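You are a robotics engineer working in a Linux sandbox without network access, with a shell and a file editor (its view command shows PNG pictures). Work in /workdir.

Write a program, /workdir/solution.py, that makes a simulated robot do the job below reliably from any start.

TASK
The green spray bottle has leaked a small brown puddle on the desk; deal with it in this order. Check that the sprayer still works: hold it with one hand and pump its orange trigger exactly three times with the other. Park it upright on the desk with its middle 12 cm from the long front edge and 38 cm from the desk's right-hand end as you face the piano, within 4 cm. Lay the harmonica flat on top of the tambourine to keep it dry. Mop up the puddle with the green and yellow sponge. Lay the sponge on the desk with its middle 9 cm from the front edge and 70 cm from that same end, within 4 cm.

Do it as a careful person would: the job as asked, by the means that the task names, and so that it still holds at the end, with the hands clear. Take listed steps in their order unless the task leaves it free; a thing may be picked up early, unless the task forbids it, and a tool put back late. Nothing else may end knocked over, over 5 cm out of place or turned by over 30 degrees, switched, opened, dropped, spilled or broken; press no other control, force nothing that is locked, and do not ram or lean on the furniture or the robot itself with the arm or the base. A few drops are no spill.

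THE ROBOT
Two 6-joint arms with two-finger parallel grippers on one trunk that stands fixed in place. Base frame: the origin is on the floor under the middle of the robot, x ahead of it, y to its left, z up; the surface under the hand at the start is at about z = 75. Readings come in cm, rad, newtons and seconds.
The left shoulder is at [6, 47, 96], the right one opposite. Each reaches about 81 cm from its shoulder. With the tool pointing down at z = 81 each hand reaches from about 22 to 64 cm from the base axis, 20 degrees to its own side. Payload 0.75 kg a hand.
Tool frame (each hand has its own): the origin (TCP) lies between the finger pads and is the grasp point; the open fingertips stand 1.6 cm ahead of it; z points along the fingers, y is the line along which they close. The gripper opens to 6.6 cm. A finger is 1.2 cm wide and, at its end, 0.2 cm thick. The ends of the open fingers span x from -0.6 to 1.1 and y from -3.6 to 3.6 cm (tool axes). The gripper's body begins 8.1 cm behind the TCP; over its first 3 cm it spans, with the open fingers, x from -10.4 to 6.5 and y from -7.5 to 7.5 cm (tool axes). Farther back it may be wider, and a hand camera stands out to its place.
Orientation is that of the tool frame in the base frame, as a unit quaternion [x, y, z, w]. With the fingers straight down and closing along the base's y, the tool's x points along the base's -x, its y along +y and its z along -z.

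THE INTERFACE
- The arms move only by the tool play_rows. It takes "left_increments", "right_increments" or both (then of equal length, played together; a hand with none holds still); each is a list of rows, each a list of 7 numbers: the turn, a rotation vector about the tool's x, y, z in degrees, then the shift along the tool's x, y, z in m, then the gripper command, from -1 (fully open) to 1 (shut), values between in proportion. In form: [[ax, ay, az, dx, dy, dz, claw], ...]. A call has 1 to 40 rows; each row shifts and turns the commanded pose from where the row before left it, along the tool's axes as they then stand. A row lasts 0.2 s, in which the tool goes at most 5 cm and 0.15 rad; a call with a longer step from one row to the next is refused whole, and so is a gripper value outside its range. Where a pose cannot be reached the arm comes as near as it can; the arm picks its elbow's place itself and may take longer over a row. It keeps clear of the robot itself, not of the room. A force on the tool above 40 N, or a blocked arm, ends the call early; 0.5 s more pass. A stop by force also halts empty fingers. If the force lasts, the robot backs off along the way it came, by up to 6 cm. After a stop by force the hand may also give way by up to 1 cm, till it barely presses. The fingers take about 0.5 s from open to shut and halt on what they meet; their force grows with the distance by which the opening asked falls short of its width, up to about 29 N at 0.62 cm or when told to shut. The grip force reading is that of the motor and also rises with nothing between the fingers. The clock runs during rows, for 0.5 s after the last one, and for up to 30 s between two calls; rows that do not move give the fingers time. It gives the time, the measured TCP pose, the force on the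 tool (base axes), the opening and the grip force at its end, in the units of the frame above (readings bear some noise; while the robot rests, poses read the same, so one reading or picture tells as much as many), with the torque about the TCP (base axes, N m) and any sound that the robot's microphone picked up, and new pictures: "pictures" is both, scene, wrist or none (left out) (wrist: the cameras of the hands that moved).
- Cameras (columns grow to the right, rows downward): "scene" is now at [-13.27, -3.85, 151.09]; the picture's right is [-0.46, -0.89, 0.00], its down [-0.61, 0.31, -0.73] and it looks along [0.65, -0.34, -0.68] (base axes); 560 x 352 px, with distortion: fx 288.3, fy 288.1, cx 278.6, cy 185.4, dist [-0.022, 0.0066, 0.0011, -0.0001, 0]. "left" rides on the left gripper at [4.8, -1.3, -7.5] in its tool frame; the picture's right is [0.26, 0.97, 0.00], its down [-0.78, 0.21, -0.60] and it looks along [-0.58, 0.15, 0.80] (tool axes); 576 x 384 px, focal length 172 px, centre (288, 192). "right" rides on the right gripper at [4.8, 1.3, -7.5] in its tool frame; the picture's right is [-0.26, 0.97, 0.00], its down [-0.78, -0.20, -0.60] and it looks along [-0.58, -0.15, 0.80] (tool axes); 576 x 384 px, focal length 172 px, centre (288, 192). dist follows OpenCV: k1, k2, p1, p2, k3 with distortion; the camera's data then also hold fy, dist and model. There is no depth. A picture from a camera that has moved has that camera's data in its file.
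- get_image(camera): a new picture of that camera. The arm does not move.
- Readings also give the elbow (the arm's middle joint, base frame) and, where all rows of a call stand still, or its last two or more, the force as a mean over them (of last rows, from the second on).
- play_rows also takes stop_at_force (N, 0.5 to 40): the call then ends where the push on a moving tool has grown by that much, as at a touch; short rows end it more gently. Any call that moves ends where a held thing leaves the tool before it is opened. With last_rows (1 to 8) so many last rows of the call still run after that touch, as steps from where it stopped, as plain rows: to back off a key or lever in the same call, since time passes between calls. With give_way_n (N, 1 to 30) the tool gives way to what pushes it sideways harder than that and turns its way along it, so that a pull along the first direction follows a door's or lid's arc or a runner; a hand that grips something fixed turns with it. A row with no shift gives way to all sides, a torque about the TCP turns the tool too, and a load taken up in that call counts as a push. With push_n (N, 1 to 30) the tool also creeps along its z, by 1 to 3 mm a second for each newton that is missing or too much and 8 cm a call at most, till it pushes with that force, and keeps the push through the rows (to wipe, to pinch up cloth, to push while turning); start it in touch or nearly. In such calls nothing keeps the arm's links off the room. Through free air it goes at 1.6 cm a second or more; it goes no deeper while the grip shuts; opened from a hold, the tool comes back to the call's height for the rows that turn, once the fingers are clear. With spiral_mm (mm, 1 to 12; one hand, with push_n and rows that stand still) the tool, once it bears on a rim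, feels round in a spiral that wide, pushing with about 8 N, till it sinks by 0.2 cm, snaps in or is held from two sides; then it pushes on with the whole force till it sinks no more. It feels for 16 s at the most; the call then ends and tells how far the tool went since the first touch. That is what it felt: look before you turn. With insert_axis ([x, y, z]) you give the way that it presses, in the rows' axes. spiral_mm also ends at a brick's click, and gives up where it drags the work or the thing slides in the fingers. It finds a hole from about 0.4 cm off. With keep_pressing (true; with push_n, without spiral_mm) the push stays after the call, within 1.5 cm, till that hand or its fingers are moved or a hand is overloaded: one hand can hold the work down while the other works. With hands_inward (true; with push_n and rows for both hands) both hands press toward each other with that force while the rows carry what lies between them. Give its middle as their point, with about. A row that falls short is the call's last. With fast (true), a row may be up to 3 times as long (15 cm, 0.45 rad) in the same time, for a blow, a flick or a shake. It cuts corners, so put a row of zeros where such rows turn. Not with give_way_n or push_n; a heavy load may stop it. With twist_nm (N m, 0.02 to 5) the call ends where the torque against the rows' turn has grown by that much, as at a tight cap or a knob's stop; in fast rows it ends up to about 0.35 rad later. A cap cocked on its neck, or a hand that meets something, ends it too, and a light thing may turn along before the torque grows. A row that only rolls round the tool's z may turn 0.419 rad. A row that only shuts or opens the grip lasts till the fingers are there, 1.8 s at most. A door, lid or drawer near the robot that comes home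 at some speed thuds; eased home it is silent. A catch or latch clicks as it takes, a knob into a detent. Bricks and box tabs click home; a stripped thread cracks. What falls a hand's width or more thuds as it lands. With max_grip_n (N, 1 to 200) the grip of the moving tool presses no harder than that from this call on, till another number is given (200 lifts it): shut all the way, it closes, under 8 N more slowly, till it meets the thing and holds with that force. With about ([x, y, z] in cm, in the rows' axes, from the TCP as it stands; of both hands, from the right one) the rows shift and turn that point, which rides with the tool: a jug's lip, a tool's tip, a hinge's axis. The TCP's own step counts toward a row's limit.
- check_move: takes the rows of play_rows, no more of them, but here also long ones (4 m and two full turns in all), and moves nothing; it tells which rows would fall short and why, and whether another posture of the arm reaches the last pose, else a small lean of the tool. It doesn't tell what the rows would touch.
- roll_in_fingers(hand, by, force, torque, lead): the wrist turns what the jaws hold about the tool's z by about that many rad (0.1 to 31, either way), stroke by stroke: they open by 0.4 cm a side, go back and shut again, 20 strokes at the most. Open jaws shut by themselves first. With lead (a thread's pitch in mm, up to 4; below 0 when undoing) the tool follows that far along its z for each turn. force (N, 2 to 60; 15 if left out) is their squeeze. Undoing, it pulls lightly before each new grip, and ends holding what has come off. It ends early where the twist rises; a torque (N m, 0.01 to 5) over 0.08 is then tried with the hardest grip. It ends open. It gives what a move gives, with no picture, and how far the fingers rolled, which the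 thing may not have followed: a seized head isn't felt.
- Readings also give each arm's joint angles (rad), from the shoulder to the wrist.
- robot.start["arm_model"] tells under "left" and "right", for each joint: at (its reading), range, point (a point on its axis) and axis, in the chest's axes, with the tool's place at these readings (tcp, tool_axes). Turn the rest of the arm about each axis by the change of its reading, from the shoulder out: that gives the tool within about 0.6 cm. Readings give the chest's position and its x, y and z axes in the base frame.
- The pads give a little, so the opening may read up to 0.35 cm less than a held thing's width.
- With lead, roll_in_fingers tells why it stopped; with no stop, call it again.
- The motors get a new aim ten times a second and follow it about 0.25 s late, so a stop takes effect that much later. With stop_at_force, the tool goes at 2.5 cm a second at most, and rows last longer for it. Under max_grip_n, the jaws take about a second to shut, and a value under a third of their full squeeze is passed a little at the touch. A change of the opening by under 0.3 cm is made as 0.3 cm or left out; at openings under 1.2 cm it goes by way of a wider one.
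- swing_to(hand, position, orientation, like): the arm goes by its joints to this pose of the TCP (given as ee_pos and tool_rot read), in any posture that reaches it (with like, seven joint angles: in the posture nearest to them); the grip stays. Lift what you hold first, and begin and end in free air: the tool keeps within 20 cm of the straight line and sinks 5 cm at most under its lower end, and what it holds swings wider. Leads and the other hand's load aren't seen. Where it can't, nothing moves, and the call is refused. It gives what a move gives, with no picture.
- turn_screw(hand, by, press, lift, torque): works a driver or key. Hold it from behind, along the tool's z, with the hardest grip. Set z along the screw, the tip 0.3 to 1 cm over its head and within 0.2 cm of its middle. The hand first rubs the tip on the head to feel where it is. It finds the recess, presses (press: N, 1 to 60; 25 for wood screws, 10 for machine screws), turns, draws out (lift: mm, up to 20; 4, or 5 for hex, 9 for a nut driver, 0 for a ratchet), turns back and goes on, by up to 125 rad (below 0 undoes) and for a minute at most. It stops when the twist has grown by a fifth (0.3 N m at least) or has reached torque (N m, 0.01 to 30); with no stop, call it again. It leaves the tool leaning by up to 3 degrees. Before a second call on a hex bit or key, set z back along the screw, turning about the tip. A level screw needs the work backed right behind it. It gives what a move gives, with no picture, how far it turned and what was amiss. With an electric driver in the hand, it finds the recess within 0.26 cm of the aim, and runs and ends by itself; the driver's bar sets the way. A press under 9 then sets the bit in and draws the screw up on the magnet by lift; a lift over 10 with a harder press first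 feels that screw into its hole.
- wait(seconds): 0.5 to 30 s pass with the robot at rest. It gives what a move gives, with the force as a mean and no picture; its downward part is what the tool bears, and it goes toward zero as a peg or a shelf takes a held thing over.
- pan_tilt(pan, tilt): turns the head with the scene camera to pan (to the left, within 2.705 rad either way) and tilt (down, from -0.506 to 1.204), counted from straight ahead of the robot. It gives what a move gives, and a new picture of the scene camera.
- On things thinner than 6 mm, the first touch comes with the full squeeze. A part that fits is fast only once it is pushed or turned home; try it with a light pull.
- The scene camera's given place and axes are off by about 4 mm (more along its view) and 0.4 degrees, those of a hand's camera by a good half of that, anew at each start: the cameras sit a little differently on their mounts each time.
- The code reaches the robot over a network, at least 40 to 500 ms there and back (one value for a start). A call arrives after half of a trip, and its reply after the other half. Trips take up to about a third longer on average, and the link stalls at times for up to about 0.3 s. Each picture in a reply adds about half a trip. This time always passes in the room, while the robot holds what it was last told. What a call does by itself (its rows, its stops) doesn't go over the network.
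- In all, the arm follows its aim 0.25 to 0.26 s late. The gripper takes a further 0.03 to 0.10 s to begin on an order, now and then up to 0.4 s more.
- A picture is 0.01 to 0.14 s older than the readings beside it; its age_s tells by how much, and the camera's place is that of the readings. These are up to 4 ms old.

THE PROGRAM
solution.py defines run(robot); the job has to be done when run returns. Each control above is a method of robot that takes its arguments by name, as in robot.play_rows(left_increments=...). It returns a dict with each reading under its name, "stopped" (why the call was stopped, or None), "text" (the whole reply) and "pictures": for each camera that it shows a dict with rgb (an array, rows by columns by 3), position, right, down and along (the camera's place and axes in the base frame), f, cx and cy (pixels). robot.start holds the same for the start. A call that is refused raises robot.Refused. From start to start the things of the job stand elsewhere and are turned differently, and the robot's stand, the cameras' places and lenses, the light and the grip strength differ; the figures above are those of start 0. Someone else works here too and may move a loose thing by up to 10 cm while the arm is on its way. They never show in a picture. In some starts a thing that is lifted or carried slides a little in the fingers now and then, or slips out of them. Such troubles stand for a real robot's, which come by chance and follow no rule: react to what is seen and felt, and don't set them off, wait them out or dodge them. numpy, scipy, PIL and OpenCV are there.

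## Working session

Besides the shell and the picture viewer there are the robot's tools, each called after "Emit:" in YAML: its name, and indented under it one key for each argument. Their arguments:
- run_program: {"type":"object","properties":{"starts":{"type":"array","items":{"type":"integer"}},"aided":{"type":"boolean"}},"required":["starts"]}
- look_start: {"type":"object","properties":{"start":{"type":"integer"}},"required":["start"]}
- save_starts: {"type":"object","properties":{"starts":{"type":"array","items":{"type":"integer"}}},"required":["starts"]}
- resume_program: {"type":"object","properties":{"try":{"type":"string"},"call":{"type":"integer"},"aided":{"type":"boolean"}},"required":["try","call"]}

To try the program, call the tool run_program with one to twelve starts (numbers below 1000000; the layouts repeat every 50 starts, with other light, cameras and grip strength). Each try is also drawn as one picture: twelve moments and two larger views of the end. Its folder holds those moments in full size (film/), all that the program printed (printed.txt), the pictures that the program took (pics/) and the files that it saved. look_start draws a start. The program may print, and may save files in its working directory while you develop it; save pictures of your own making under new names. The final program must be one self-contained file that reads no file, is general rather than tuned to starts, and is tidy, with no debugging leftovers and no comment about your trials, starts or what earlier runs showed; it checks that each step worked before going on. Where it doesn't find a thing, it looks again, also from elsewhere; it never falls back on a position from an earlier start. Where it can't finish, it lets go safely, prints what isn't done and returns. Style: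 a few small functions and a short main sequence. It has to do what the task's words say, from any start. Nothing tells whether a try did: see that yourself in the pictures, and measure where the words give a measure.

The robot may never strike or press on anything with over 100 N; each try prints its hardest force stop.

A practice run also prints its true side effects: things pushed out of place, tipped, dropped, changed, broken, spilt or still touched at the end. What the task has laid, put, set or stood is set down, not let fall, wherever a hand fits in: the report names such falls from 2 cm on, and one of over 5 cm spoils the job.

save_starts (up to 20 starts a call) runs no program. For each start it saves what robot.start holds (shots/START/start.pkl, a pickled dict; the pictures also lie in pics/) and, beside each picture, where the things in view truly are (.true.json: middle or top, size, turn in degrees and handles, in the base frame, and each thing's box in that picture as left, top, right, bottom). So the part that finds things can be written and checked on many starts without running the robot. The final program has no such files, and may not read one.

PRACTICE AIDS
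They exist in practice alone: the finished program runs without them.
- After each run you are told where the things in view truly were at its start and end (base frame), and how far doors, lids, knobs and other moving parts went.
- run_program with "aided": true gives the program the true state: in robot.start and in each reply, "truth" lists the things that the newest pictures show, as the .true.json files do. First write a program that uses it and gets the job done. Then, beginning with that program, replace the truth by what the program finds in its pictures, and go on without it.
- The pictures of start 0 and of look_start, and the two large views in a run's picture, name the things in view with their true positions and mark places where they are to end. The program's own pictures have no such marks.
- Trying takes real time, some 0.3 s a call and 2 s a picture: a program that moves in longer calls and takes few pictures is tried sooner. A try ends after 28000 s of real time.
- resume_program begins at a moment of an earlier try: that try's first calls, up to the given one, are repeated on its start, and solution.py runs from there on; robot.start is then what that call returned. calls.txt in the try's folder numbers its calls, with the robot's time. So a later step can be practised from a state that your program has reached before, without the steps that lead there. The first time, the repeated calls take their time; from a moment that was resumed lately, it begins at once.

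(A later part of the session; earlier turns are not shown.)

```bash
cd /workdir && cat src/a_see.py
```

```text
"""Test the sprayer, park it, lay the harmonica on the tambourine, mop up the puddle, lay the sponge down.

Lengths are in cm and in the base frame. A pose is a pair (position, rotation matrix).
"""
from collections import namedtuple

import cv2
import numpy as np
from scipy import ndimage
from scipy.spatial import cKDTree
from scipy.spatial.transform import Rotation

DESK = 75.0
UP = np.array([0.0, 0.0, 1.0])


class Trouble(Exception):
    """Something is not as it should be; the step is begun anew."""


def require(condition, complaint):
    if not condition:
        raise Trouble(complaint)


# ---------------------------------------------------------------- geometry

def turn(degrees):
    return Rotation.from_rotvec(np.array(degrees, float), degrees=True).as_matrix()


def yawed(degrees):
    return turn(UP * degrees)


def heading(pose):
    return np.degrees(np.arctan2(pose[1][1, 0], pose[1][0, 0]))


def chain(a, b):
    return a[0] + a[1] @ b[0], a[1] @ b[1]


def inverse(pose):
    return -pose[1].T @ pose[0], pose[1].T


def placed(points, pose):
    return pose[0] + points @ pose[1].T


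def shifted(pose, by):
    return pose[0] + by, pose[1]


def on_desk(xy, yaw=0.0, height=0.0):
    return np.array([xy[0], xy[1], DESK + height]), yawed(yaw)


def apart(a, b):
    return np.linalg.norm(np.asarray(a)[..., :2] - np.asarray(b)[..., :2], axis=-1)


def grid(xs, ys, step, height=0.0):
    x, y = np.meshgrid(np.arange(*xs, step), np.arange(*ys, step), indexing="ij")
    return np.stack([x, y, np.full(x.shape, DESK + height)], -1)


LEVEL, DOWN = turn([0, 90, 0]), turn([0, 180, 0])


# ---------------------------------------------------------------- the things

# Parts are convex and of one colour. A search begins at patches of the colour of mark, its height and its size.
Shape = namedtuple("Shape", "name parts mark least")
# Grips are poses of the tool in the thing's frame; widths is the range of the opening that holds it.
Thing = namedtuple("Thing", "shape grips squeeze widths lift")


def rings(*levels):
    angles = np.linspace(0, 2 * np.pi, 20, endpoint=False)
    return np.array([(a * np.cos(t), b * np.sin(t), z) for a, b, z in levels for t in angles])


def slab(half_width, *profile):
    return np.array([(x, y, z) for x, z in profile for y in (-half_width, half_width)])


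def block(half_length, half_width, low, high):
    return slab(half_width, *[(x, z) for x in (-half_length, half_length) for z in (low, high)])


def vertices(shape):
    return np.vstack([points for _, points in shape.parts])


def grips(point, leans, inset=0.0):
    """Grips from above that close across a thing, leaning along it; a leaning hand takes it nearer to that end."""
    return [(np.add(point, [inset * np.sign(lean), 0, 0]), turn([0, lean, 0]) @ yawed(flip) @ DOWN)
            for lean in sorted({*leans, *np.negative(leans)}) for flip in (0, 180)]


NECK = rings((1.37, 1.37, 14.5), (1.37, 1.37, 16.5))
COLLAR = rings((1.63, 1.63, 16.5), (1.63, 1.63, 18.5))
TRIGGER_AND_NOZZLE = [slab(0.5, (3.55, 20.1), (4.33, 20.1), (4.76, 17.3), (3.9, 17.3)),
                      slab(0.5, (3.9, 17.3), (4.76, 17.3), (4.22, 15.5), (3.72, 15.5)),
                      slab(0.8, (4.75, 20.7), (6.1, 20.7), (6.1, 22.0), (4.75, 22.0))]
BOTTLE = Thing(Shape("spray bottle", [
    ("leaf", rings((3.5, 2.3, 0), (3.9, 2.6, 1), (3.9, 2.6, 8.8), (1.4, 1.4, 14.5))),
    ("leaf", NECK),
    *[("orange", part) for part in (COLLAR, *TRIGGER_AND_NOZZLE)],
    ("white", slab(1.2, (-1.5, 19.7), (-2.9, 21.3), (-2.4, 22.2), (-1.7, 22.5), (4.7, 22.5), (4.7, 20.1))),
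    ("white", slab(1.2, (-3.6, 18.8), (-1.5, 19.7), (-2.6, 21.9))),
], ("leaf", 6.0, 5.0), 0.25), grips((0.3, 0, 20.7), (0, 15, 30, 45, 60)), 0.0, (1.8, 2.8), 3.5)
SPRAYER = Shape("sprayer", [
    ("green", NECK),
    *[("warm", part) for part in (COLLAR, *TRIGGER_AND_NOZZLE)],
    ("warm", slab(1.1, (4.75, 20.1), (-1.45, 19.65))),
    ("warm", slab(1.1, (-3.6, 18.75), (-1.45, 19.65))),
], None, 0.5)
SPONGE = Thing(Shape("sponge", [
    ("yellow", block(4.5, 3.0, 0, 2.4)),
    ("moss", block(4.5, 3.0, 2.4, 3.2)),
], ("moss", 3.0, 5.0), 0.4), grips((0, 0, 2.8), (0, 15, 25, 35)), 0.0, (1.5, 6.3), 3.0)
HARMONICA = Thing(Shape("harmonica", [
    ("wood", block(6.6, 3.3, 0, 1.6)),
    ("any", block(5.1, 1.4, 0, 1.8)),
    ("metal", block(5.0, 1.3, 1.8, 2.1)),
], ("metal", 1.8, 3.0), 0.72), grips((0, 0, 2.1), (0, 15, 25, 35), 2.0), 0.0, (2.3, 3.3), 7.0)
DRUM_HEIGHT = 4.8
TAMBOURINE = Shape("tambourine", [
    ("dull", rings((12, 12, DRUM_HEIGHT - 0.1))),
    ("skin", rings((9.7, 9.7, DRUM_HEIGHT))),
], ("skin", DRUM_HEIGHT, 14.0), 0.5)


# ---------------------------------------------------------------- seeing

WOOD = np.array([120.0, 88.0, 52.0])    # pictures are balanced so that the desk has this colour
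WEIGHT = {"orange": 3.0, "wood": 0.7, "green": 0.4, "any": 0.0}
GRAIN = (22, 66), (-58, 50), 0.4


def ramp(x, zero, one):
    return np.clip((x - zero) / (one - zero), 0, 1)


def colour_scores(rgb):
    """How well each pixel suits each colour, from -1 to 1; 0 where a dark finger may hide it."""
    red, green, blue = np.log(rgb).transpose(2, 0, 1)
    warm, cool, light = red - green, blue - green, rgb.max(axis=2)
    dark = ramp(light, 70, 50) * ramp(warm, -0.25, -0.1) * ramp(cool, -0.65, -0.45)
    verdant = ramp(warm, 0.05, -0.15) * ramp(light, 15, 30)
    pale = ramp(warm, 0.24, 0.18) * ramp(warm, -0.2, -0.05) * ramp(cool, -0.46, -0.36)
    skin = pale * ramp(light, 90, 130)
    suits = {
        "wood": ramp(warm, 0.17, 0.25) * ramp(cool, -0.33, -0.43) * ramp(cool, -1.25, -1.05) * ramp(light, 35, 55),
        "leaf": verdant * (0.5 + 0.5 * ramp(cool, -0.6, -0.75)),
        "moss": verdant * ramp(cool, -0.95, -0.75),
        "green": verdant,
        "warm": ramp(warm, 0.13, 0.23),
        "orange": ramp(warm, 0.25, 0.35) * ramp(cool, -0.85, -1.15),
        "yellow": ramp(warm, 0.36, 0.26) * ramp(warm, -0.05, 0.1) * ramp(cool, -0.65, -0.85),
        "white": pale * ramp(light, 80, 110) * (0.5 + 0.5 * ramp(cool, -0.28, -0.2)),
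        "metal": pale * ramp(light, 50, 80),
        "skin": skin,
        "dull": 1 - skin,
        "any": 0.5,
    }
    return {colour: ((2 * suit - 1) * (1 - dark)).astype(np.float32) for colour, suit in suits.items()}


class View:
    """A picture with its camera."""

    def __init__(self, picture, gain=None):
        self.camera = picture
        self.origin = np.array(picture["position"], float)
        self.axes = np.array([picture["right"], picture["down"], picture["along"]], float)
        rgb = cv2.GaussianBlur(np.asarray(picture["rgb"], np.float32), (0, 0), 0.6) + 1
        if gain is None:
            desk = self.sample(rgb, grid((26, 46), (-40, 30), 0.5)).reshape(-1, 3)
            gain = WOOD / np.median(desk[desk[:, 0] > 1.6 * desk[:, 2]], axis=0)
        self.gain, self.rgb = gain, (rgb * gain).astype(np.float32)
        self.scores = colour_scores(self.rgb)

    def project(self, points):
        x, y, z = np.moveaxis((points - self.origin) @ self.axes.T, -1, 0)
        x, y = x / np.maximum(z, 0.5), y / np.maximum(z, 0.5)
        lens = self.camera
        if "dist" in lens:
            k1, k2, p1, p2, k3 = lens["dist"]
            r = np.minimum(x * x + y * y, 4)
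            radial = 1 + r * (k1 + r * (k2 + r * k3))
            x, y = (x * radial + 2 * p1 * x * y + p2 * (r + 2 * x * x),
                    y * radial + 2 * p2 * x * y + p1 * (r + 2 * y * y))
        return np.stack([lens["f"] * x + lens["cx"], lens.get("fy", lens["f"]) * y + lens["cy"]], -1) - 0.5

    def sample(self, image, points):
        return cv2.remap(image, self.project(points).astype(np.float32), None, cv2.INTER_LINEAR)

    def bare(self, points):
        return self.sample(self.scores["wood"], points) > 0

    def overlook(self, points, colour):
        """Take nothing within the outline of these points to be of that colour."""
        mask = np.zeros(self.rgb.shape[:2], np.uint8)
        cv2.fillConvexPoly(mask, cv2.convexHull(self.project(points).astype(np.int32)), 1)
        self.scores[colour][cv2.dilate(mask, np.ones((7, 7))) > 0] = -1


def matcher(view, shape, near, margin):
    """A function that draws the shape at a pose close to near, and gives its pixels' summed score and their area."""
    corners, colours = vertices(shape), [colour for colour, _ in shape.parts]
    cuts = np.cumsum([len(points) for _, points in shape.parts])[:-1]
    middles = np.array([points.mean(axis=0) for _, points in shape.parts])
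    reach = view.project(placed(corners, near)[:, None] + block(margin, margin, -margin, margin)).reshape(-1, 2)
    low = np.clip(reach.min(axis=0), 0, view.rgb.shape[1::-1])
    size = np.clip(reach.max(axis=0), 0, view.rgb.shape[1::-1]) - low + 1
    zoom = np.clip(260 / size.max(), 0.7, 5)
    width, height = (size * zoom + 1).astype(int).tolist()
    names = sorted(set(colours))
    layers = [cv2.warpAffine(view.scores[name], np.column_stack([np.eye(2), -low]) * zoom, (width, height))
              for name in names]
    weights = np.array([WEIGHT.get(name, 1.0) for name in names]) / zoom ** 2

    def match(pose):
        outlines = np.split(((view.project(placed(corners, pose)) - low) * zoom * 16).astype(np.int32), cuts)
        canvas = np.zeros((height, width), np.uint8)
        for k in np.argsort(-np.linalg.norm(placed(middles, pose) - view.origin, axis=1)):
            cv2.fillConvexPoly(canvas, cv2.convexHull(outlines[k]), names.index(colours[k]) + 1, shift=4)
        masks = [cv2.compare(canvas, k + 1, cv2.CMP_EQ) for k in range(len(names))]
        areas = weights * [cv2.countNonZero(mask) for mask in masks]
        return areas @ [cv2.mean(layer, mask)[0] for layer, mask in zip(layers, masks)], areas.sum() + 1
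    return match


def minimise(cost, size, rounds):
    """An evolution strategy; the unknowns are scaled to be about one."""
    random = np.random.default_rng(0)
    mean, spread = np.zeros(size), np.eye(size)
    for _ in range(rounds):
        tries = random.multivariate_normal(mean, spread, 36)
        best = tries[np.argsort([cost(t) for t in tries])[:9]]
        spread = 0.55 * spread + 0.45 * (best - mean).T @ (best - mean) / len(best)
        mean = best.mean(axis=0)
    return mean


def fit(view, shape, guess, doubt, rounds=25):
    """Refine a pose that is uncertain by doubt (cm along x, y, z, degrees about them); gives it with its quality."""
    doubt = np.array(doubt, float)
    free = np.flatnonzero(doubt)
    match = matcher(view, shape, guess, 1 + 1.5 * doubt[:3].max())
    pivot = guess[1] @ vertices(shape).mean(axis=0)
    area = match(guess)[1]

    def pose_of(x):
        change = np.zeros(6)
        change[free] = x * doubt[free]
        rot = turn(change[3:])
        return guess[0] + change[:3] + pivot - rot @ pivot, rot @ guess[1]
    pose = pose_of(minimise(lambda x: 0.002 * x @ x - match(pose_of(x))[0] / area, len(free), rounds))
    return pose, np.divide(*match(pose))


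def best_fit(view, shape, spots, height=0.0):
    """The best upright pose of a shape, in any turn, near any of the spots; with its quality."""
    def best_of(guesses):
        return max((fit(view, shape, guess, (1, 1, 0, 0, 0, 15), 6) for guess in guesses), key=lambda f: f[1])[0]
    rough = []
    for spot in spots:
        match = matcher(view, shape, on_desk(spot, 0, height), 5)
        rough.append(max((np.divide(*match(on_desk(spot, yaw, height))), yaw, *spot[:2]) for yaw in range(0, 360, 20)))
    spot = best_of(on_desk(xy, yaw, height) for _, yaw, *xy in sorted(rough)[-8:])[0]
    pose = best_of(on_desk(spot, yaw, height) for yaw in range(0, 360, 24))
    return fit(view, shape, pose, (0.7, 0.7, 0, 0, 0, 8), 14)


def search(view, shape):
    """The best pose of a shape anywhere on the near part of the desk, with its quality."""
    colour, height, size = shape.mark
    spots = grid((14, 62 + size), (-56, 56), 0.5, height)
    score = ndimage.uniform_filter(view.sample(view.scores[colour], spots), int(2 * size))
    score -= 0.5 * ndimage.uniform_filter(score, int(6 * size))
    peaks = sorted(np.argwhere(score == ndimage.maximum_filter(score, 11)), key=lambda peak: -score[tuple(peak)])
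    return best_fit(view, shape, [spots[i, j] for i, j in peaks[:25]])


def border(view, lines, least, blur):
    """The first point on lines over the desk (steps of 0.25 cm, line by line) where its colour ends, or None."""
    shade = ndimage.uniform_filter(view.sample(np.log(view.rgb), lines), (blur, 8, 1))
    change = np.median(np.abs(shade[8:] - shade[:-8]).max(axis=-1), axis=1)
    steps = np.flatnonzero(change > least)
    return lines[steps[0] + 9, 0] if len(steps) else None


def stains(view, spots):
    """Which of the spots (a grid of 0.25 cm) lie in a patch that is darker and browner than the desk around it."""
    red, _, blue = view.sample(np.log(view.rgb), spots).transpose(2, 0, 1)
    bare = view.bare(spots)

    def excess(shade):
        coarse = np.where(bare, shade, np.median(shade[bare]))[::4, ::4].astype(np.float32)
        usual = cv2.resize(ndimage.median_filter(coarse, 17), shade.shape[::-1])
        return cv2.GaussianBlur(shade - usual, (0, 0), 1)
    return ndimage.binary_opening(bare & (excess(red - blue) > 0.11) & (excess(blue) < -0.18), np.ones((3, 3)))


def grain(view, blur):
    """The desk's wood grain seen from above, and where it shows."""
    spots, step = grid(*GRAIN), GRAIN[2]
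    shows = cv2.erode((view.sample(view.scores["wood"], spots) > 0.5).astype(np.float32), np.ones((3, 3)))
    shade = sum(view.sample(np.log(view.rgb[..., 1]), spots + [0, dy, 0]) for dy in (-step / 3, 0, step / 3)) / 3
    fine, coarse = (cv2.GaussianBlur(shade * shows, (0, 0), s) / (cv2.GaussianBlur(shows, (0, 0), s) + 1e-3)
                    for s in (blur, 4 * blur))
    return (np.clip(fine - coarse, -0.1, 0.1) * shows).astype(np.float32), shows


def register(view, scene, pivot):
    """The shift, and the turn about pivot, that lay a hand camera's wood grain on the head camera's; and how well."""
    spots = grid(*GRAIN)
    close = np.linalg.norm(spots - view.origin, axis=-1) < 2.2 * (view.origin[2] - DESK)
    error = np.zeros(6)
    for blur, doubt in ((2.5, [0.7, 0.7, 0.5, 3, 3, 3]), (1.0, [0.4, 0.4, 0.3, 1, 1, 1])):
        (wanted, shown), (seen, shows) = grain(scene, blur), grain(view, blur)
        use = close & (shows > 0)
        if use.sum() < 500:
            return error[:3], np.eye(3), 0.0
        rays, seen = spots[use][::2] - view.origin, seen[use][::2]

        def agreement(change):
            rot = turn(change[3:])
            origin, turned = pivot + change[:3] + rot @ (view.origin - pivot), rays @ rot.T
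            hits = origin + turned * (DESK - origin[2]) / turned[:, 2:]
            cells = ((hits - spots[0, 0])[None, :, 1::-1] / GRAIN[2]).astype(np.float32)
            there, weight = (cv2.remap(image, cells, None, cv2.INTER_LINEAR)[0] for image in (wanted, shown))
            return there @ seen / np.sqrt((there @ there) * (weight * seen @ seen) + 1e-6)

        def cost(x):
            change = error + x * doubt
            return 0.003 * np.sum((change / [1, 1, 0.6, 4, 4, 4]) ** 2) - agreement(change)
        error = error + minimise(cost, 6, 22) * doubt
    return error[:3], turn(error[3:]), agreement(error)


def lens_error(view, tool):
    """How far a hand camera lies from its given place (tool axes), by the open fingertips; and how clear they are."""
    window = np.stack(np.meshgrid(*[np.arange(-28, 28.1, 0.25)] * 2), -1)
    patch = window[64:-64, 64:-64]
    across, aside, clarity = 0.05 * np.eye(3), np.zeros(3), 1.0
    for side in (-1, 1):
        corner = np.array([0.85, 3.3 * side, 1.6])
        tip, end, ridge = view.project(placed(corner + [[0, 0, 0], [-1, 0, 0], [0.25, 0.75 * side, -1]], tool))
        light = cv2.remap(view.rgb.max(axis=2), (tip + window).astype(np.float32), None, cv2.INTER_LINEAR)
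        wedge = (patch @ np.linalg.inv([end - tip, ridge - tip]) >= 0).all(axis=-1)
        template = ((np.linalg.norm(patch, axis=-1) < 12) * (2.0 * wedge - 1)).astype(np.float32)
        _, score, _, cell = cv2.minMaxLoc(cv2.matchTemplate(ramp(light, 90, 55), template, cv2.TM_CCORR))
        pixel = tip + np.array(cell) / 4 - 15.5 - [view.camera["cx"], view.camera["cy"]]
        ray = tool[1].T @ view.axes.T @ [*pixel, view.camera["f"]]
        off_ray = np.eye(3) - np.outer(ray, ray) / (ray @ ray)
        across, aside = across + off_ray, aside + off_ray @ (corner - tool[1].T @ (view.origin - tool[0]))
        clarity = min(clarity, score / (template > 0).sum())
    return np.linalg.solve(across, aside), clarity
```

```bash
cd /workdir && cat src/b_arm.py
```

```text
# ---------------------------------------------------------------- the arms

UPPER_ARM, FOREARM, HAND = 30.59, 30.0, 20.0
OPENING = 6.6
SAG = 0.7    # how far the tool hangs below its aim
CLEAR_HEIGHT = DESK + 30
TRUNK = grid((5.5, 18), (-60, 60), 1.5, 8.3).reshape(-1, 3)
# Balls (x, y, z and radius, in the tool's frame) that cover the marker, the camera and the body of a hand.
HAND_BALLS = np.array([(-9.2, 0, -9.4, 1.5), (4.8, 0, -9, 2.3), (0, 5.3, -10, 2.3), (0, -5.3, -10, 2.3),
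                       (0, 0, -14, 3.5)])


class Link:
    """The robot, with its newest readings and the number of clicks that it has heard."""

    def __init__(self, robot):
        self.robot, self.start, self.readings, self.clicks = robot, robot.start, dict(robot.start), 0

    def call(self, control, **arguments):
        try:
            reply = getattr(self.robot, control)(**arguments)
        except self.robot.Refused as refusal:
            raise Trouble(f"the robot refused a move: {refusal}")
        self.readings.update(reply)
        self.clicks += str(reply.get("heard")).count("click")
        return reply


class Arm:
    """One arm. Its poses are corrected to what the head camera sees; only aim is kept as the motors read it.

    Its joints are: azimuth, rise of the upper arm, rise of the forearm, and the wrist's roll, pitch and roll.
    """

    def __init__(self, link, side, rest):
        self.link, self.side, self.rest = link, side, rest
        self.shoulder = np.add(link.start["chest position"], link.start["arm_model"][side]["point"][1])
        self.gain = View(link.start["pictures"][side]).gain
        self.offset, self.twist = np.zeros(3), np.zeros(3)
        self.lens, self.clarity = np.zeros(3), 0.8
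        self.aim, self.claw, self.load = self.reading(), -1.0, None

    def reading(self):
        return (np.array(self.link.readings[self.side + "_ee_pos"], float),
                Rotation.from_quat(self.link.readings[self.side + "_tool_rot"]).as_matrix())

    def width(self):
        return self.link.readings[self.side + "_width"]

    def pose(self):
        return self.corrected(self.reading(), 1)

    def corrected(self, pose, way):
        """A read pose as it truly is (way 1), or the reverse (way -1)."""
        return pose[0] + way * self.offset, self.links(self.joints(pose) + way * np.r_[0, 0, 0, self.twist])[2][1]

    def joints(self, pose):
        wrist = pose[0] - HAND * pose[1][:, 2] - self.shoulder
        span = min(np.linalg.norm(wrist), UPPER_ARM + FOREARM - 0.01)
        azimuth, rise = np.arctan2(wrist[1], wrist[0]), np.arctan2(wrist[2], np.hypot(*wrist[:2]))
        upper = rise + np.arccos((UPPER_ARM ** 2 + span ** 2 - FOREARM ** 2) / (2 * UPPER_ARM * span))
        lower = rise - np.arccos((FOREARM ** 2 + span ** 2 - UPPER_ARM ** 2) / (2 * FOREARM * span))
        forearm = Rotation.from_euler("ZY", [azimuth, -lower]).as_matrix()
        return np.r_[azimuth, upper, lower, Rotation.from_matrix(forearm.T @ pose[1] @ LEVEL.T).as_euler("XYX")]

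    def links(self, joints):
        """The elbow, the wrist and the tool's pose."""
        upper, lower = Rotation.from_euler("ZY", [[joints[0], -joints[1]], [joints[0], -joints[2]]]).as_matrix()
        elbow = self.shoulder + UPPER_ARM * upper[:, 0]
        wrist = elbow + FOREARM * lower[:, 0]
        rot = lower @ Rotation.from_euler("XYX", joints[3:]).as_matrix() @ LEVEL
        return elbow, wrist, (wrist + HAND * rot[:, 2], rot)

    def slack(self, pose, clouds):
        """For each cloud of obstacles: the room in cm that a pose leaves to it, the desk, the reach and the joints."""
        joints = self.joints(pose)
        elbow, wrist, _ = self.links(joints)
        limits = min(joints[1] - 0.2, 2.9 - abs(joints[3]), 2.9 - abs(joints[5]), 2.1 - joints[4], joints[4] - 0.3)
        centres = np.vstack([placed(HAND_BALLS[:, :3], pose), np.linspace(elbow, wrist, 9)])
        radii = np.r_[HAND_BALLS[:, 3], [4] * 9] + 0.7
        gaps = [np.min(np.minimum(cloud.query(centres)[0], centres[:, 2] - DESK) - radii) for cloud in clouds]
        return np.minimum(gaps, min(58 - np.linalg.norm(wrist - self.shoulder), 20 * limits))

    def play(self, poses, claws=None):
        """Lead the aim through the poses, a row each. Gives False if something stopped it."""
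        rows = []
        for pose, claw in zip(poses, [self.claw] * len(poses) if claws is None else claws):
            step = chain(inverse(self.aim), pose)
            rows.append(np.r_[Rotation.from_matrix(step[1]).as_rotvec(degrees=True), step[0] / 100, claw].tolist())
            self.aim, self.claw = pose, claw
        for first in range(0, len(rows), 40):
            reply = self.link.call("play_rows", **{self.side + "_increments": rows[first:first + 40]})
            if reply["stopped"]:
                self.aim = self.reading()
                return False
        return True

    def line(self, aim, pace):
        """Poses on a straight line to aim, easing in and out; the joints choose which way round the tool turns."""
        start, end = self.joints(self.aim), self.joints(aim)
        shares = easing(max(np.linalg.norm(aim[0] - self.aim[0]) / pace, np.abs(end - start).sum() / 0.09))
        return [(self.aim[0] + s * (aim[0] - self.aim[0]), self.links(start + s * (end - start))[2][1])
                for s in shares[:-1]] + [aim]

    def move(self, goal):
        require(self.play(self.line(self.corrected(goal, -1), 2.0)), f"the {self.side} arm was stopped")

    def nudge(self, by):
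        return self.play(self.line(shifted(self.aim, by), 1.0))

    def travel(self, goal):
        """Go up clear of the things on the desk, across, and down to goal."""
        start, end = self.joints(self.aim), self.joints(self.corrected(goal, -1))
        stops, poses = [start, self.raised(start), self.raised(end), end], []
        for a, b in zip(stops, stops[1:]):
            count = int(np.ceil(np.abs(b - a) @ [18, 7, 12, 7.5, 7.5, 7.5]))
            poses += [self.links(a + (b - a) * (k + 1) / count)[2] for k in range(count)]
        require(self.play(poses), f"the {self.side} arm was stopped")

    def raised(self, joints):
        while self.links(joints)[2][0][2] < CLEAR_HEIGHT and joints[2] < 1.0:
            joints = joints + [0, 0.02, 0.02, 0, 0, 0]
        return joints

    def settle(self, goal, within=0.3):
        """In free air, shift the aim till the soft joints have brought the tool this near to goal along its axes."""
        gain = np.ones(3)
        for _ in range(9):
            now = self.pose()
            miss, swivel = now[1].T @ (goal[0] - now[0]), goal[1] @ now[1].T
            if np.all(np.abs(miss) < within) and Rotation.from_matrix(swivel).magnitude() < 0.035:
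                return
            miss *= np.abs(miss) > 0.7 * np.array(within)
            aim = self.aim[0] + now[1] @ (gain * miss), swivel @ self.aim[1]
            require(np.linalg.norm(self.aim[0] - self.reading()[0]) < 4.5 and self.play(self.line(aim, 1.5)),
                    f"the {self.side} arm was held back")
            stuck = np.abs(now[1].T @ (self.pose()[0] - now[0])) < 0.3 * np.abs(miss)
            gain = np.where(stuck & (np.abs(miss) < 0.6), np.minimum(1.6 * gain, 2.5), 1)

    def lower(self, target):
        """Step down to target, or till something holds the tool up; gives how far above target it ended."""
        moving = False
        for _ in range(20):
            miss, height = target - self.pose()[0], self.reading()[0][2]
            if miss[2] > -0.15:
                break
            step = np.clip(miss * [0.6, 0.6, 1], -0.8, 0.8)
            free = self.nudge(step)
            followed = self.reading()[0][2] - height < 0.3 * step[2]
            if not free or not followed and self.reading()[0][2] - self.aim[0][2] > (1.0 if moving else 2.2):
                break
            moving = moving or followed
        return self.pose()[0][2] - target[2]

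    def relax(self, press=0.0):
        """Put the aim where the joints hold the tool as it is, or by press lower."""
        self.nudge(self.reading()[0] + UP * (SAG - press) - self.aim[0])

    def jaws(self, width):
        claw = 1 - 2 * width / OPENING
        self.play([self.aim] * 7, [*np.linspace(self.claw, claw, 5)[1:], claw, claw, claw])

    def look(self, scene=None):
        """The hand camera's view. Given the head camera's scene, the arm's errors are first measured against it."""
        view = View(self.link.call("get_image", camera=self.side)["pictures"][self.side], self.gain)
        read = self.reading()
        if self.width() > OPENING - 0.1:
            lens, clarity = lens_error(view, read)
            if clarity > self.clarity and np.linalg.norm(lens) < 0.7:
                self.lens, self.clarity = lens, clarity
        mount = chain(inverse(read), (view.origin + read[1] @ self.lens, view.axes.T))

        def place_camera():
            view.origin, axes = chain(self.pose(), mount)
            view.axes = axes.T
        place_camera()
        if scene:
            now, joints = self.pose(), self.joints(read)
            shift, rot, agreement = register(view, scene, now[0])
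            if agreement > 0.7:
                forearm = self.links(joints * [1, 1, 1, 0, 0, 0])[2][1] @ LEVEL.T
                wrist = Rotation.from_matrix(forearm.T @ rot @ now[1] @ LEVEL.T).as_euler("XYX")
                self.offset, self.twist = self.offset + shift, (wrist - joints[3:] + np.pi) % (2 * np.pi) - np.pi
                place_camera()
        return view


def easing(rows):
    """The shares of a way, one for each of at least so many rows, that begin and end slowly."""
    count = int(rows) + 1
    return 0.5 - 0.5 * np.cos(np.pi * np.arange(1, count + 1) / count)


# ---------------------------------------------------------------- planning

Plan = namedtuple("Plan", "slack grip goal")
Load = namedtuple("Load", "thing grip origin")


def route(arm, grip, start, goal):
    """A function from the share of the way to the pose of a thing that is carried upright, turning as the wrist can."""
    rolled = np.degrees((arm.joints(chain(goal, grip)) - arm.joints(chain(start, grip))) @ [1, 0, 0, 0, 0, -1])
    swing = (heading(goal) - heading(start) - rolled + 180) % 360 - 180 + rolled
    return (lambda share: (start[0] + share * (goal[0] - start[0]), yawed(heading(start) + share * swing))), swing


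def plan(arm, thing, start, goals, clouds, options=None):
    """The grip and the goal that leave most room; an upright hand, a high camera and a short turn are preferred."""
    plans = {-np.inf: Plan(-np.inf, None, None)}
    for grip in options or thing.grips:
        taking = [arm.slack(chain(shifted(start, UP * up), grip), clouds) for up in (0, 5)]
        for goal in goals if taking[0][0] > -2 else []:
            way, swing = route(arm, grip, start, goal)
            poses = [shifted(way(share), UP * 3) for share in (0.25, 0.5, 0.75, 1)] + [goal]
            sure, likely = np.transpose(taking + [arm.slack(chain(pose, grip), clouds) for pose in poses])
            room = min(sure.min(), 2) + 0.4 * np.minimum(likely[[0, 3, -1]], 6).sum()
            plans[room - 4 * grip[1][2, 2] + 2 * grip[1][2, 0] - abs(swing) / 200] = Plan(sure.min(), grip, goal)
    return plans[max(plans)]


def turns(spot, height=0.0):
    return [on_desk(spot, yaw, height) for yaw in range(0, 360, 15)]


# ---------------------------------------------------------------- finding, taking and laying things

class Workplace:
    """The robot at the desk, and what it knows of it."""

    def __init__(self, robot):
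        self.link = Link(robot)
        self.left = Arm(self.link, "left", (np.array([33.0, 36, 108]), yawed(-90) @ DOWN))
        self.right = Arm(self.link, "right", (np.array([33.0, -40, 108]), yawed(90) @ DOWN))
        self.scene = self.corner = self.bottle = self.drum = self.puddle = None

    def look(self):
        """A new picture of the head camera, and the bottle's place in it."""
        self.scene = View(self.link.call("pan_tilt", pan=-0.2, tilt=0.95)["pictures"]["scene"])
        pose, quality = search(self.scene, BOTTLE.shape)
        self.bottle = pose if quality > BOTTLE.shape.least else self.bottle

    def survey(self):
        """Take the empty hands out of the way and look over the desk."""
        for arm in (self.right, self.left):
            if not arm.load and np.linalg.norm(arm.pose()[0] - arm.rest[0]) > 5:
                if arm.pose()[0][2] < CLEAR_HEIGHT:
                    arm.nudge(UP * 6)
                arm.travel(arm.rest)
        self.look()

    def views(self):
        """The head camera's view and then, for what that does not show, views of the free hands from other places."""
        yield self.scene
        for arm, sign in ((self.left, 1), (self.right, -1)):
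            if not arm.load:
                yield arm.look(self.scene)
                arm.travel((np.array([34.0, 10 * sign, 107]), yawed(-30 * sign) @ DOWN))
                view = arm.look(self.scene)
                arm.travel(arm.rest)
                yield view

    def find(self, shape):
        for view in self.views():
            if self.bottle and shape is HARMONICA.shape:
                view.overlook(placed(vertices(BOTTLE.shape), self.bottle), "metal")
            pose, quality = search(view, shape)
            if quality > shape.least:
                return pose
        raise Trouble(f"the {shape.name} is not to be seen")

    def obstacles(self, thing, pose):
        """Two clouds of points: the known things, with the unknown ones taken to be low, and taken to be tall."""
        spots = grid((24, 70), (-60, 60), 1.0)
        bare = self.scene.bare(spots) | (apart(spots, pose[0]) < 8) | (apart(spots, self.drum[0]) < 11.5)
        unknown = spots[ndimage.binary_opening(~bare)]
        known = [TRUNK, spots[apart(spots, self.drum[0]) < 10.5] + UP * DRUM_HEIGHT]
        if self.bottle and thing is not BOTTLE:
            known.append(placed(vertices(BOTTLE.shape), self.bottle))
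        return [cKDTree(np.vstack(known + [unknown + UP * z for z in np.arange(2.5, top, 2.5)])) for top in (8, 16)]

    def grasp(self, arm, thing, pose, grip):
        """Close in on a thing by the hand's own camera and take hold of it."""
        arm.travel(shifted(chain(pose, grip), UP * 8))
        seen = pose
        for scene, height, doubt in ((self.scene, 4.5, 1.0), (None, 3.3, 0.4), (None, 3.3, 0.2)):
            seen, quality = fit(arm.look(scene), thing.shape, seen, (doubt, doubt, 0, 0, 0, 6 * doubt))
            require(quality > 0.8 * thing.shape.least and apart(seen[0], pose[0]) < 3,
                    f"the {thing.shape.name} has moved")
            arm.settle(shifted(chain(seen, grip), UP * height), (0.5, 0.12 if thing is SPONGE else 0.4, 0.5))
        require(arm.lower(chain(seen, grip)[0]) < 0.7, f"the fingers landed on the {thing.shape.name}")
        arm.jaws(thing.squeeze)
        arm.load = Load(thing, grip, seen)
        check_hold(arm)

    def hand_on(self, arm, thing, pose):
        """Move a thing that the arm cannot take as it lies to a free place where it can."""
        obstacles, spots = self.obstacles(thing, pose), grid((10, 23), (47, 80), 3.0).reshape(-1, 3) + self.corner
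        footprint = rings((6.5, 6.5, 0), (3.5, 3.5, 0), (1, 1, 0))[None]
        free = [spot for spot in spots if self.scene.bare(spot + footprint).all() and apart(spot, self.puddle) > 11]
        goals = [goal for spot in free for goal in turns(spot)[::2]
                 if max(arm.slack(chain(goal, grip), obstacles)[0] for grip in thing.grips) > 2]
        helper = self.left if arm is self.right else self.right
        way = plan(helper, thing, pose, goals, obstacles)
        require(way.slack > -1, f"the {thing.shape.name} is out of reach")
        self.grasp(helper, thing, pose, way.grip)
        carry(helper, way.goal, 3.0)
        set_down(helper, way.goal)
        self.survey()

    def bring(self, arm, thing, goals):
        """Pick a thing up unless the arm holds it, and carry it over whichever of the goals suits; gives that goal."""
        if arm.load:
            pose = held(arm)
            way = plan(arm, thing, pose, goals, self.obstacles(thing, pose), [arm.load.grip])
        else:
            pose = self.find(thing.shape)
            way = plan(arm, thing, pose, goals, self.obstacles(thing, pose))
            if way.slack < 0:
                self.hand_on(arm, thing, pose)
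                return self.bring(arm, thing, goals)
            self.grasp(arm, thing, pose, way.grip)
        require(way.slack > -2, f"the {thing.shape.name} cannot be carried there")
        carry(arm, way.goal, thing.lift)
        return way.goal

    def let_go(self):
        """Put what is still held back where it came from, and open both hands."""
        for arm in (self.left, self.right):
            try:
                if arm.load and arm.width() > 1:
                    carry(arm, arm.load.origin, arm.load.thing.lift)
                    set_down(arm, arm.load.origin)
            except Trouble:
                if arm.width() > 1:
                    arm.lower(arm.pose()[0] - UP * 10)
            arm.jaws(OPENING)
            arm.load = None


def held(arm):
    return chain(arm.pose(), inverse(arm.load.grip))


def check_hold(arm):
    thing = arm.load.thing
    require(thing.widths[0] < arm.width() < thing.widths[1], f"the {thing.shape.name} is not held as it should be")


def carry(arm, goal, lift):
    """Lift the load to lift above the desk and take it, slowly and upright, over goal."""
    grip, now = arm.load.grip, held(arm)
    start, end = on_desk(now[0], heading(now), lift), on_desk(goal[0], heading(goal), lift)
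    arm.settle(chain(start, grip), 0.5)
    check_hold(arm)
    way, swing = route(arm, grip, start, end)
    shares = easing(max(apart(start[0], end[0]) / 1.2, abs(swing) / 4))
    arrived = arm.play([arm.corrected(chain(way(share), grip), -1) for share in shares])
    check_hold(arm)
    require(arrived, f"the {arm.side} arm was stopped")
    arm.settle(chain(end, grip), 0.5)


def set_down(arm, goal):
    """Lower the load till it bears, let go of it and draw the hand up."""
    arm.lower(chain(goal, arm.load.grip)[0] - UP * 1.5)
    check_hold(arm)
    arm.relax()
    arm.jaws(OPENING)
    arm.load = None
    arm.nudge(UP * 6)
```

```bash
cd /workdir && cat src/c_job.py; cat dev/debug.py; cat mk.sh; cat dev/show.py; cat dev/film.py
```

```text
# ---------------------------------------------------------------- the job

PUMPS = 3
BOTTLE_PLACE, SPONGE_PLACE = np.array([12.0, 38, 0]), np.array([9.0, 70, 0])    # from the desk's front right corner
PUMP_POSES = [on_desk((32.5, -11.5), yaw) for yaw in (-105, -115)]
PINCH = np.array([1.6, 0, 15.8]), yawed(90) @ LEVEL    # in the bottle's frame: a finger on the trigger, one on the neck


def measure_desk(place):
    """Find the desk's front right corner and the puddle."""
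    views = [arm.look(place.scene) for arm in (place.left, place.right)]
    fronts = [border(view, grid((8, 32), ys, 0.25)[::-1], 0.2, 2) for view, ys in zip(views, ((22, 52), (-50, -28)))]
    fronts = [front[0] for front in fronts if front is not None]
    end = border(place.scene, grid((26, 42), (-90, -40), 0.25).transpose(1, 0, 2)[::-1], 0.3, 8)
    require(fronts and np.ptp(fronts) < 3 and end is not None, "the desk's edges are not to be seen")
    place.corner = np.array([np.mean(fronts), end[1], 0])
    place.drum = place.find(TAMBOURINE)
    place.puddle = find_puddle(place).mean(axis=0)


def find_puddle(place):
    """The points of the largest stain on the near part of the desk."""
    spots = grid((place.corner[0] + 3, 54), (-40, 40), 0.25)
    spots_free = apart(spots, place.drum[0]) > 14
    for view in place.views():
        labels, _ = ndimage.label(stains(view, spots) & spots_free)
        areas = np.bincount(labels.ravel(), minlength=2)[1:] * 0.25 ** 2
        if areas.max() > 20:
            return spots[labels == 1 + areas.argmax()]
    raise Trouble("the puddle is not to be seen")


def straddle_trigger(left, bottle):
    """Bring the open fingers round the neck and the trigger, looking at each step; gives the bottle's pose."""
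    def short_of_it(gap):
        return chain(chain(bottle, PINCH), (-UP * gap, np.eye(3)))
    left.move(shifted(short_of_it(10), UP * 4))
    left.move(short_of_it(8))
    bottle, _ = fit(left.look(), BOTTLE.shape, bottle, (1, 1, 1, 3, 3, 3))
    for gap, doubt in ((6, 0.6), (3.5, 0.3), (2.8, 0.2), (0.6, 0.15)):
        bottle, quality = fit(left.look(), SPRAYER, bottle, [doubt] * 3 + [1 + 4 * doubt] * 3)
        require(quality > SPRAYER.least, "the trigger is not to be seen")
        left.settle(short_of_it(gap), (0.25, 0.13, 0.3) if 1 < gap < 4 else 0.3)
    left.relax()
    return bottle


def pump(left, bottle):
    """One stroke. The hand follows the trigger, so that the other finger stays at the neck."""
    home, clicks = left.aim, left.link.clicks
    for widths in ([6.0, 5.5, 5.0, 4.5, 4.0] + [3.5] * 4, [4.2, 4.8, 5.4, 6.0] + [OPENING] * 4):
        left.play([shifted(home, -bottle[1][:, 0] * np.clip((5.8 - width) / 2, 0, 0.7)) for width in widths],
                  [1 - 2 * width / OPENING for width in widths])
    require(left.link.clicks > clicks, "the sprayer did not click")


def test_sprayer(place):
    left, right = place.left, place.right
    if place.link.clicks >= PUMPS:
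        return
    place.bring(right, BOTTLE, PUMP_POSES)
    try:
        bottle = straddle_trigger(left, held(right))
        while place.link.clicks < PUMPS:
            check_hold(right)
            pump(left, bottle)
    finally:
        left.jaws(OPENING)
        left.nudge(-left.pose()[1][:, 2] * 9)
        left.move(left.rest)


def park_bottle(place):
    middle, ahead = place.corner + BOTTLE_PLACE, np.array([0.6, 0, 0])
    goals = [shifted(goal, -goal[1] @ ahead) for goal in turns(middle)]
    set_down(place.right, place.bring(place.right, BOTTLE, goals))
    place.survey()
    require(apart(placed(ahead, place.find(BOTTLE.shape)), middle) < 2, "the spray bottle is not at its place")


def lay_harmonica(place):
    drum = place.drum = place.find(TAMBOURINE)
    if not on_drum(place.scene, drum):
        goal = place.bring(place.right, HARMONICA, turns(drum[0], DRUM_HEIGHT))
        seen, quality = fit(place.right.look(), TAMBOURINE, drum, (2, 2, 0, 0, 0, 0))
        require(quality > TAMBOURINE.least and apart(seen[0], drum[0]) < 3, "the tambourine has moved")
        set_down(place.right, goal)
        place.survey()
        require(on_drum(place.scene, place.find(TAMBOURINE)), "the harmonica is not on the tambourine")


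def on_drum(view, drum):
    """Whether a long thing lies near the middle of the tambourine's skin."""
    spots = grid((-8, 8), (-8, 8), 0.25, DRUM_HEIGHT + 1) + drum[0] * [1, 1, 0]
    spots = spots[apart(spots, drum[0]) < 8]
    light = view.sample(view.rgb[..., 0], spots[None])[0]
    covered = spots[light < 0.85 * np.median(light)]
    return 15 < len(covered) * 0.25 ** 2 < 70 and apart(covered.mean(axis=0), drum[0]) < 3.5


def wipe(arm, over, stain):
    """Rub the sponge to and fro over the stain's points."""
    local = placed(stain, inverse(over))
    low, high = local.min(axis=0) + [3, 0, 0], local.max(axis=0) - [3, 0, 0]
    lanes = np.linspace(max(low[0], high[0]), min(low[0], high[0]), 3)
    corners = [(x, y, 0) for x in lanes for y in (low[1], high[1], low[1])]
    carry(arm, (placed(np.array(corners[0]), over), over[1]), 2.0)
    arm.lower(arm.pose()[0] - UP * 3.5)
    arm.relax(1.2)
    for a, b in zip(corners, corners[1:]):
        arm.nudge(over[1] @ np.subtract(b, a))
        check_hold(arm)


def mop_puddle(place):
    left, stain = place.left, find_puddle(place)
    around = grid((-16, 16), (-16, 16), 0.25) + place.puddle * [1, 1, 0]
    for _ in range(4):
        wipe(left, place.bring(left, SPONGE, turns(stain.mean(axis=0))), stain)
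        carry(left, shifted(held(left), np.array([0, 18, 0])), SPONGE.lift)
        place.look()
        stain = around[stains(place.scene, around) & (apart(around, place.puddle) < 8)]
        if not len(stain):
            return
    raise Trouble("some of the puddle is left")


def lay_sponge(place):
    middle = place.corner + SPONGE_PLACE
    set_down(place.left, place.bring(place.left, SPONGE, turns(middle)))
    place.survey()
    require(apart(place.find(SPONGE.shape)[0], middle) < 2, "the sponge is not at its place")


STEPS = [(measure_desk, "measure the desk"), (test_sprayer, "pump the sprayer three times"),
         (park_bottle, "park the spray bottle"), (lay_harmonica, "lay the harmonica on the tambourine"),
         (mop_puddle, "mop up the puddle"), (lay_sponge, "lay the sponge down")]


def attempt(place, step):
    """Do a step; after trouble, let go, look again and begin it anew. Gives whether it was done."""
    for _ in range(1):
        try:
            if not (place.left.load or place.right.load):
                place.survey()
            step(place)
            return True
        except Trouble as trouble:
            print(f"{step.__name__}: {trouble}")
            place.let_go()
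    return False


def run(robot):
    place = Workplace(robot)
    for number, (step, _) in enumerate(STEPS):
        if not attempt(place, step):
            print("Not done:", "; ".join(words for _, words in STEPS[number:]))
            return
    print("All done.")


# ---- development only
import pickle, traceback, sys
np.set_printoptions(precision=2, suppress=True, linewidth=200)
_LOG, _STATE, _FITS, _NOTES = [], {}, [], []
def note(*a, loud=False):
    s = ' '.join(['[%d %.0fs]' % (len(_LOG), _STATE.get('clock', 0))] + [('%.2f' % v) if isinstance(v, (float, np.floating)) else str(v) for v in a])
    _NOTES.append(s)
    if loud: print(s)
class _Rec:
    def __init__(s, robot): s._r = robot; s.start = robot.start; s.Refused = robot.Refused
    def __getattr__(s, n):
        def call(**kw):
            rep = getattr(s._r, n)(**kw); _LOG.append((n, kw, dict(rep)))
            if 'clock' in rep: _STATE['clock'] = rep['clock']
            if rep.get('stopped'): note('STOPPED', str(rep['stopped'])[:150], loud='as much as was asked' not in rep['stopped'])
            if rep.get('heard'): note('SOUND', rep['heard'], loud=rep['heard'] != 'click')
            return rep
        return call
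def _p(pose): return '%s %s' % (pose[0], Rotation.from_matrix(pose[1]).as_euler('ZYX', degrees=True).round())
def _wrap(owner, name, after):
    get = (lambda: owner[name]) if isinstance(owner, dict) else (lambda: getattr(owner, name))
    f = get()
    def g(*a, **k):
        out = f(*a, **k); after(out, *a, **k); return out
    g.__name__ = name
    owner.__setitem__(name, g) if isinstance(owner, dict) else setattr(owner, name, g)
def _fit(out, view, shape, guess, doubt, rounds=25):
    if rounds > 6:
        call = max([i for i, l in enumerate(_LOG) for p in (l[2].get('pictures') or {}).values() if p is view.camera] or [-1])
        _FITS.append((call, shape.name, view.origin.copy(), view.axes.copy(), view.gain, out))
        note('fit', call + 1, shape.name[:16], _p(out[0]), 'q', out[1])
def _arm(tag):
    def after(out, arm, *a, **k):
        r = arm.link.readings
        if tag == 'nudge' and sys._getframe(2).f_code.co_name in ('lower', 'relax'): return
        miss = 'miss %s' % (a[0][0] - arm.pose()[0]) if tag == 'settle' else ('-> %s' % (out if not isinstance(out, float) else round(out, 2)))
        note(' ', tag, arm.side[0], arm.pose()[0], miss, 'lag', (arm.reading()[0] - arm.aim[0]).round(1), 'F', np.round(r[arm.side + '_contact_force']), 'w', arm.width(), r[arm.side + '_gripper_force'])
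    return after
_G = globals()
_wrap(_G, 'fit', _fit)
_wrap(_G, 'register', lambda o, *a: note('reg', o[0], Rotation.from_matrix(o[1]).as_rotvec(degrees=True), o[2]))
_wrap(_G, 'lens_error', lambda o, *a: note('lens', o[0], o[1]) if o[1] > 0.8 else 0)
_wrap(_G, 'plan', lambda o, arm, thing, *a: note('plan', arm.side, thing.shape.name, 'slack', o.slack, *(() if o.grip is None else ('grip', o.grip[0], 'z', o.grip[1][:, 2], 'camhigh', o.grip[1][2, 0], 'goal', _p(o.goal)))))
_wrap(_G, 'measure_desk', lambda o, p: note('corner', p.corner, 'puddle', p.puddle))
for _n in ('settle', 'lower', 'jaws', 'nudge', 'relax'): _wrap(Arm, _n, _arm(_n))
STEPS[0] = (measure_desk, STEPS[0][1])
_require = require
def require(c, m):
    if not c: note('TROUBLE', m, loud=True)
    _require(c, m)
_run = run
def run(robot):
    try: _run(_Rec(robot))
    except Exception: print(traceback.format_exc()[-1200:])
    finally:
        pickle.dump((robot.start, _LOG, _FITS), open('log.pkl', 'wb')); open('notes.txt', 'w').write('\n'.join(_NOTES) + '\n')
#!/bin/sh
cd /workdir; cat src/a_see.py src/b_arm.py src/c_job.py "$@" > solution.py; python -c "import solution"
import sys,pickle,glob; sys.path[:0]=['dev','src']
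import numpy as np, cv2
from viz import montage
import a_see as S
def load(run):
    r,_,s=run.partition(':'); d=glob.glob(f'runs/{int(r):03d}_start{s or "*"}')[0]; return pickle.load(open(d+'/log.pkl','rb'))
def shapes(): return {v.name:v for v in [getattr(v,'shape',None) if isinstance(v,S.Thing) else v for v in vars(S).values()] if isinstance(v,S.Shape)}
def draw(im,view,shape,pose,col=(255,0,255),z=1,o=(0,0)):
    for c,p in shape.parts:
        if c in('wood',): continue
        h=cv2.convexHull((((view.project(pose[0]+p@pose[1].T)-o+.5)*z-.5)*16).astype(np.int32)); cv2.polylines(im,[h],True,col,1,cv2.LINE_AA,4)
if __name__=='__main__':
    ims=[]
    for a in sys.argv[1:]:
        if a[0]=='r': st,log,fits=load(a[1:])[:3]; continue
        k=int(a.rstrip('zn'))-1
        for cam,p in log[k][2]['pictures'].items():
            z,o=(1,np.zeros(2))
            fs=[f for f in fits if f[0]==k and 'n' not in a]
            if 'z' in a: z,o=(2,np.array([150,50.])) if cam!='scene' else (2.5,np.array([150,90.]))
            im=cv2.warpAffine(p['rgb'],np.column_stack([np.eye(2)*z,(-o+.5)*z-.5]),(560,360),flags=cv2.INTER_CUBIC)
            for f in fs:
                v=S.View(p,f[4]); v.origin,v.axes=f[2],f[3]; draw(im,v,shapes()[f[1]],f[5][0],z=z,o=o)
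            cv2.putText(im,a,(3,14),0,0.5,(255,255,0)); ims.append(im)
    montage(ims,2 if len(ims)==4 else min(3,len(ims)),'tmp/a.png')
import sys,cv2,glob
r,_,s=sys.argv[1].partition(':'); d=glob.glob(f'runs/{int(r):03d}_start{s or "*"}')[0]
a=cv2.imread('tmp/a.png'); f=cv2.imread(d+'/film.png')[600:]; w=max(a.shape[1],f.shape[1])
cv2.imwrite('tmp/a.png',cv2.vconcat([cv2.copyMakeBorder(i,0,0,0,w-i.shape[1],0) for i in (a,f)]))
```

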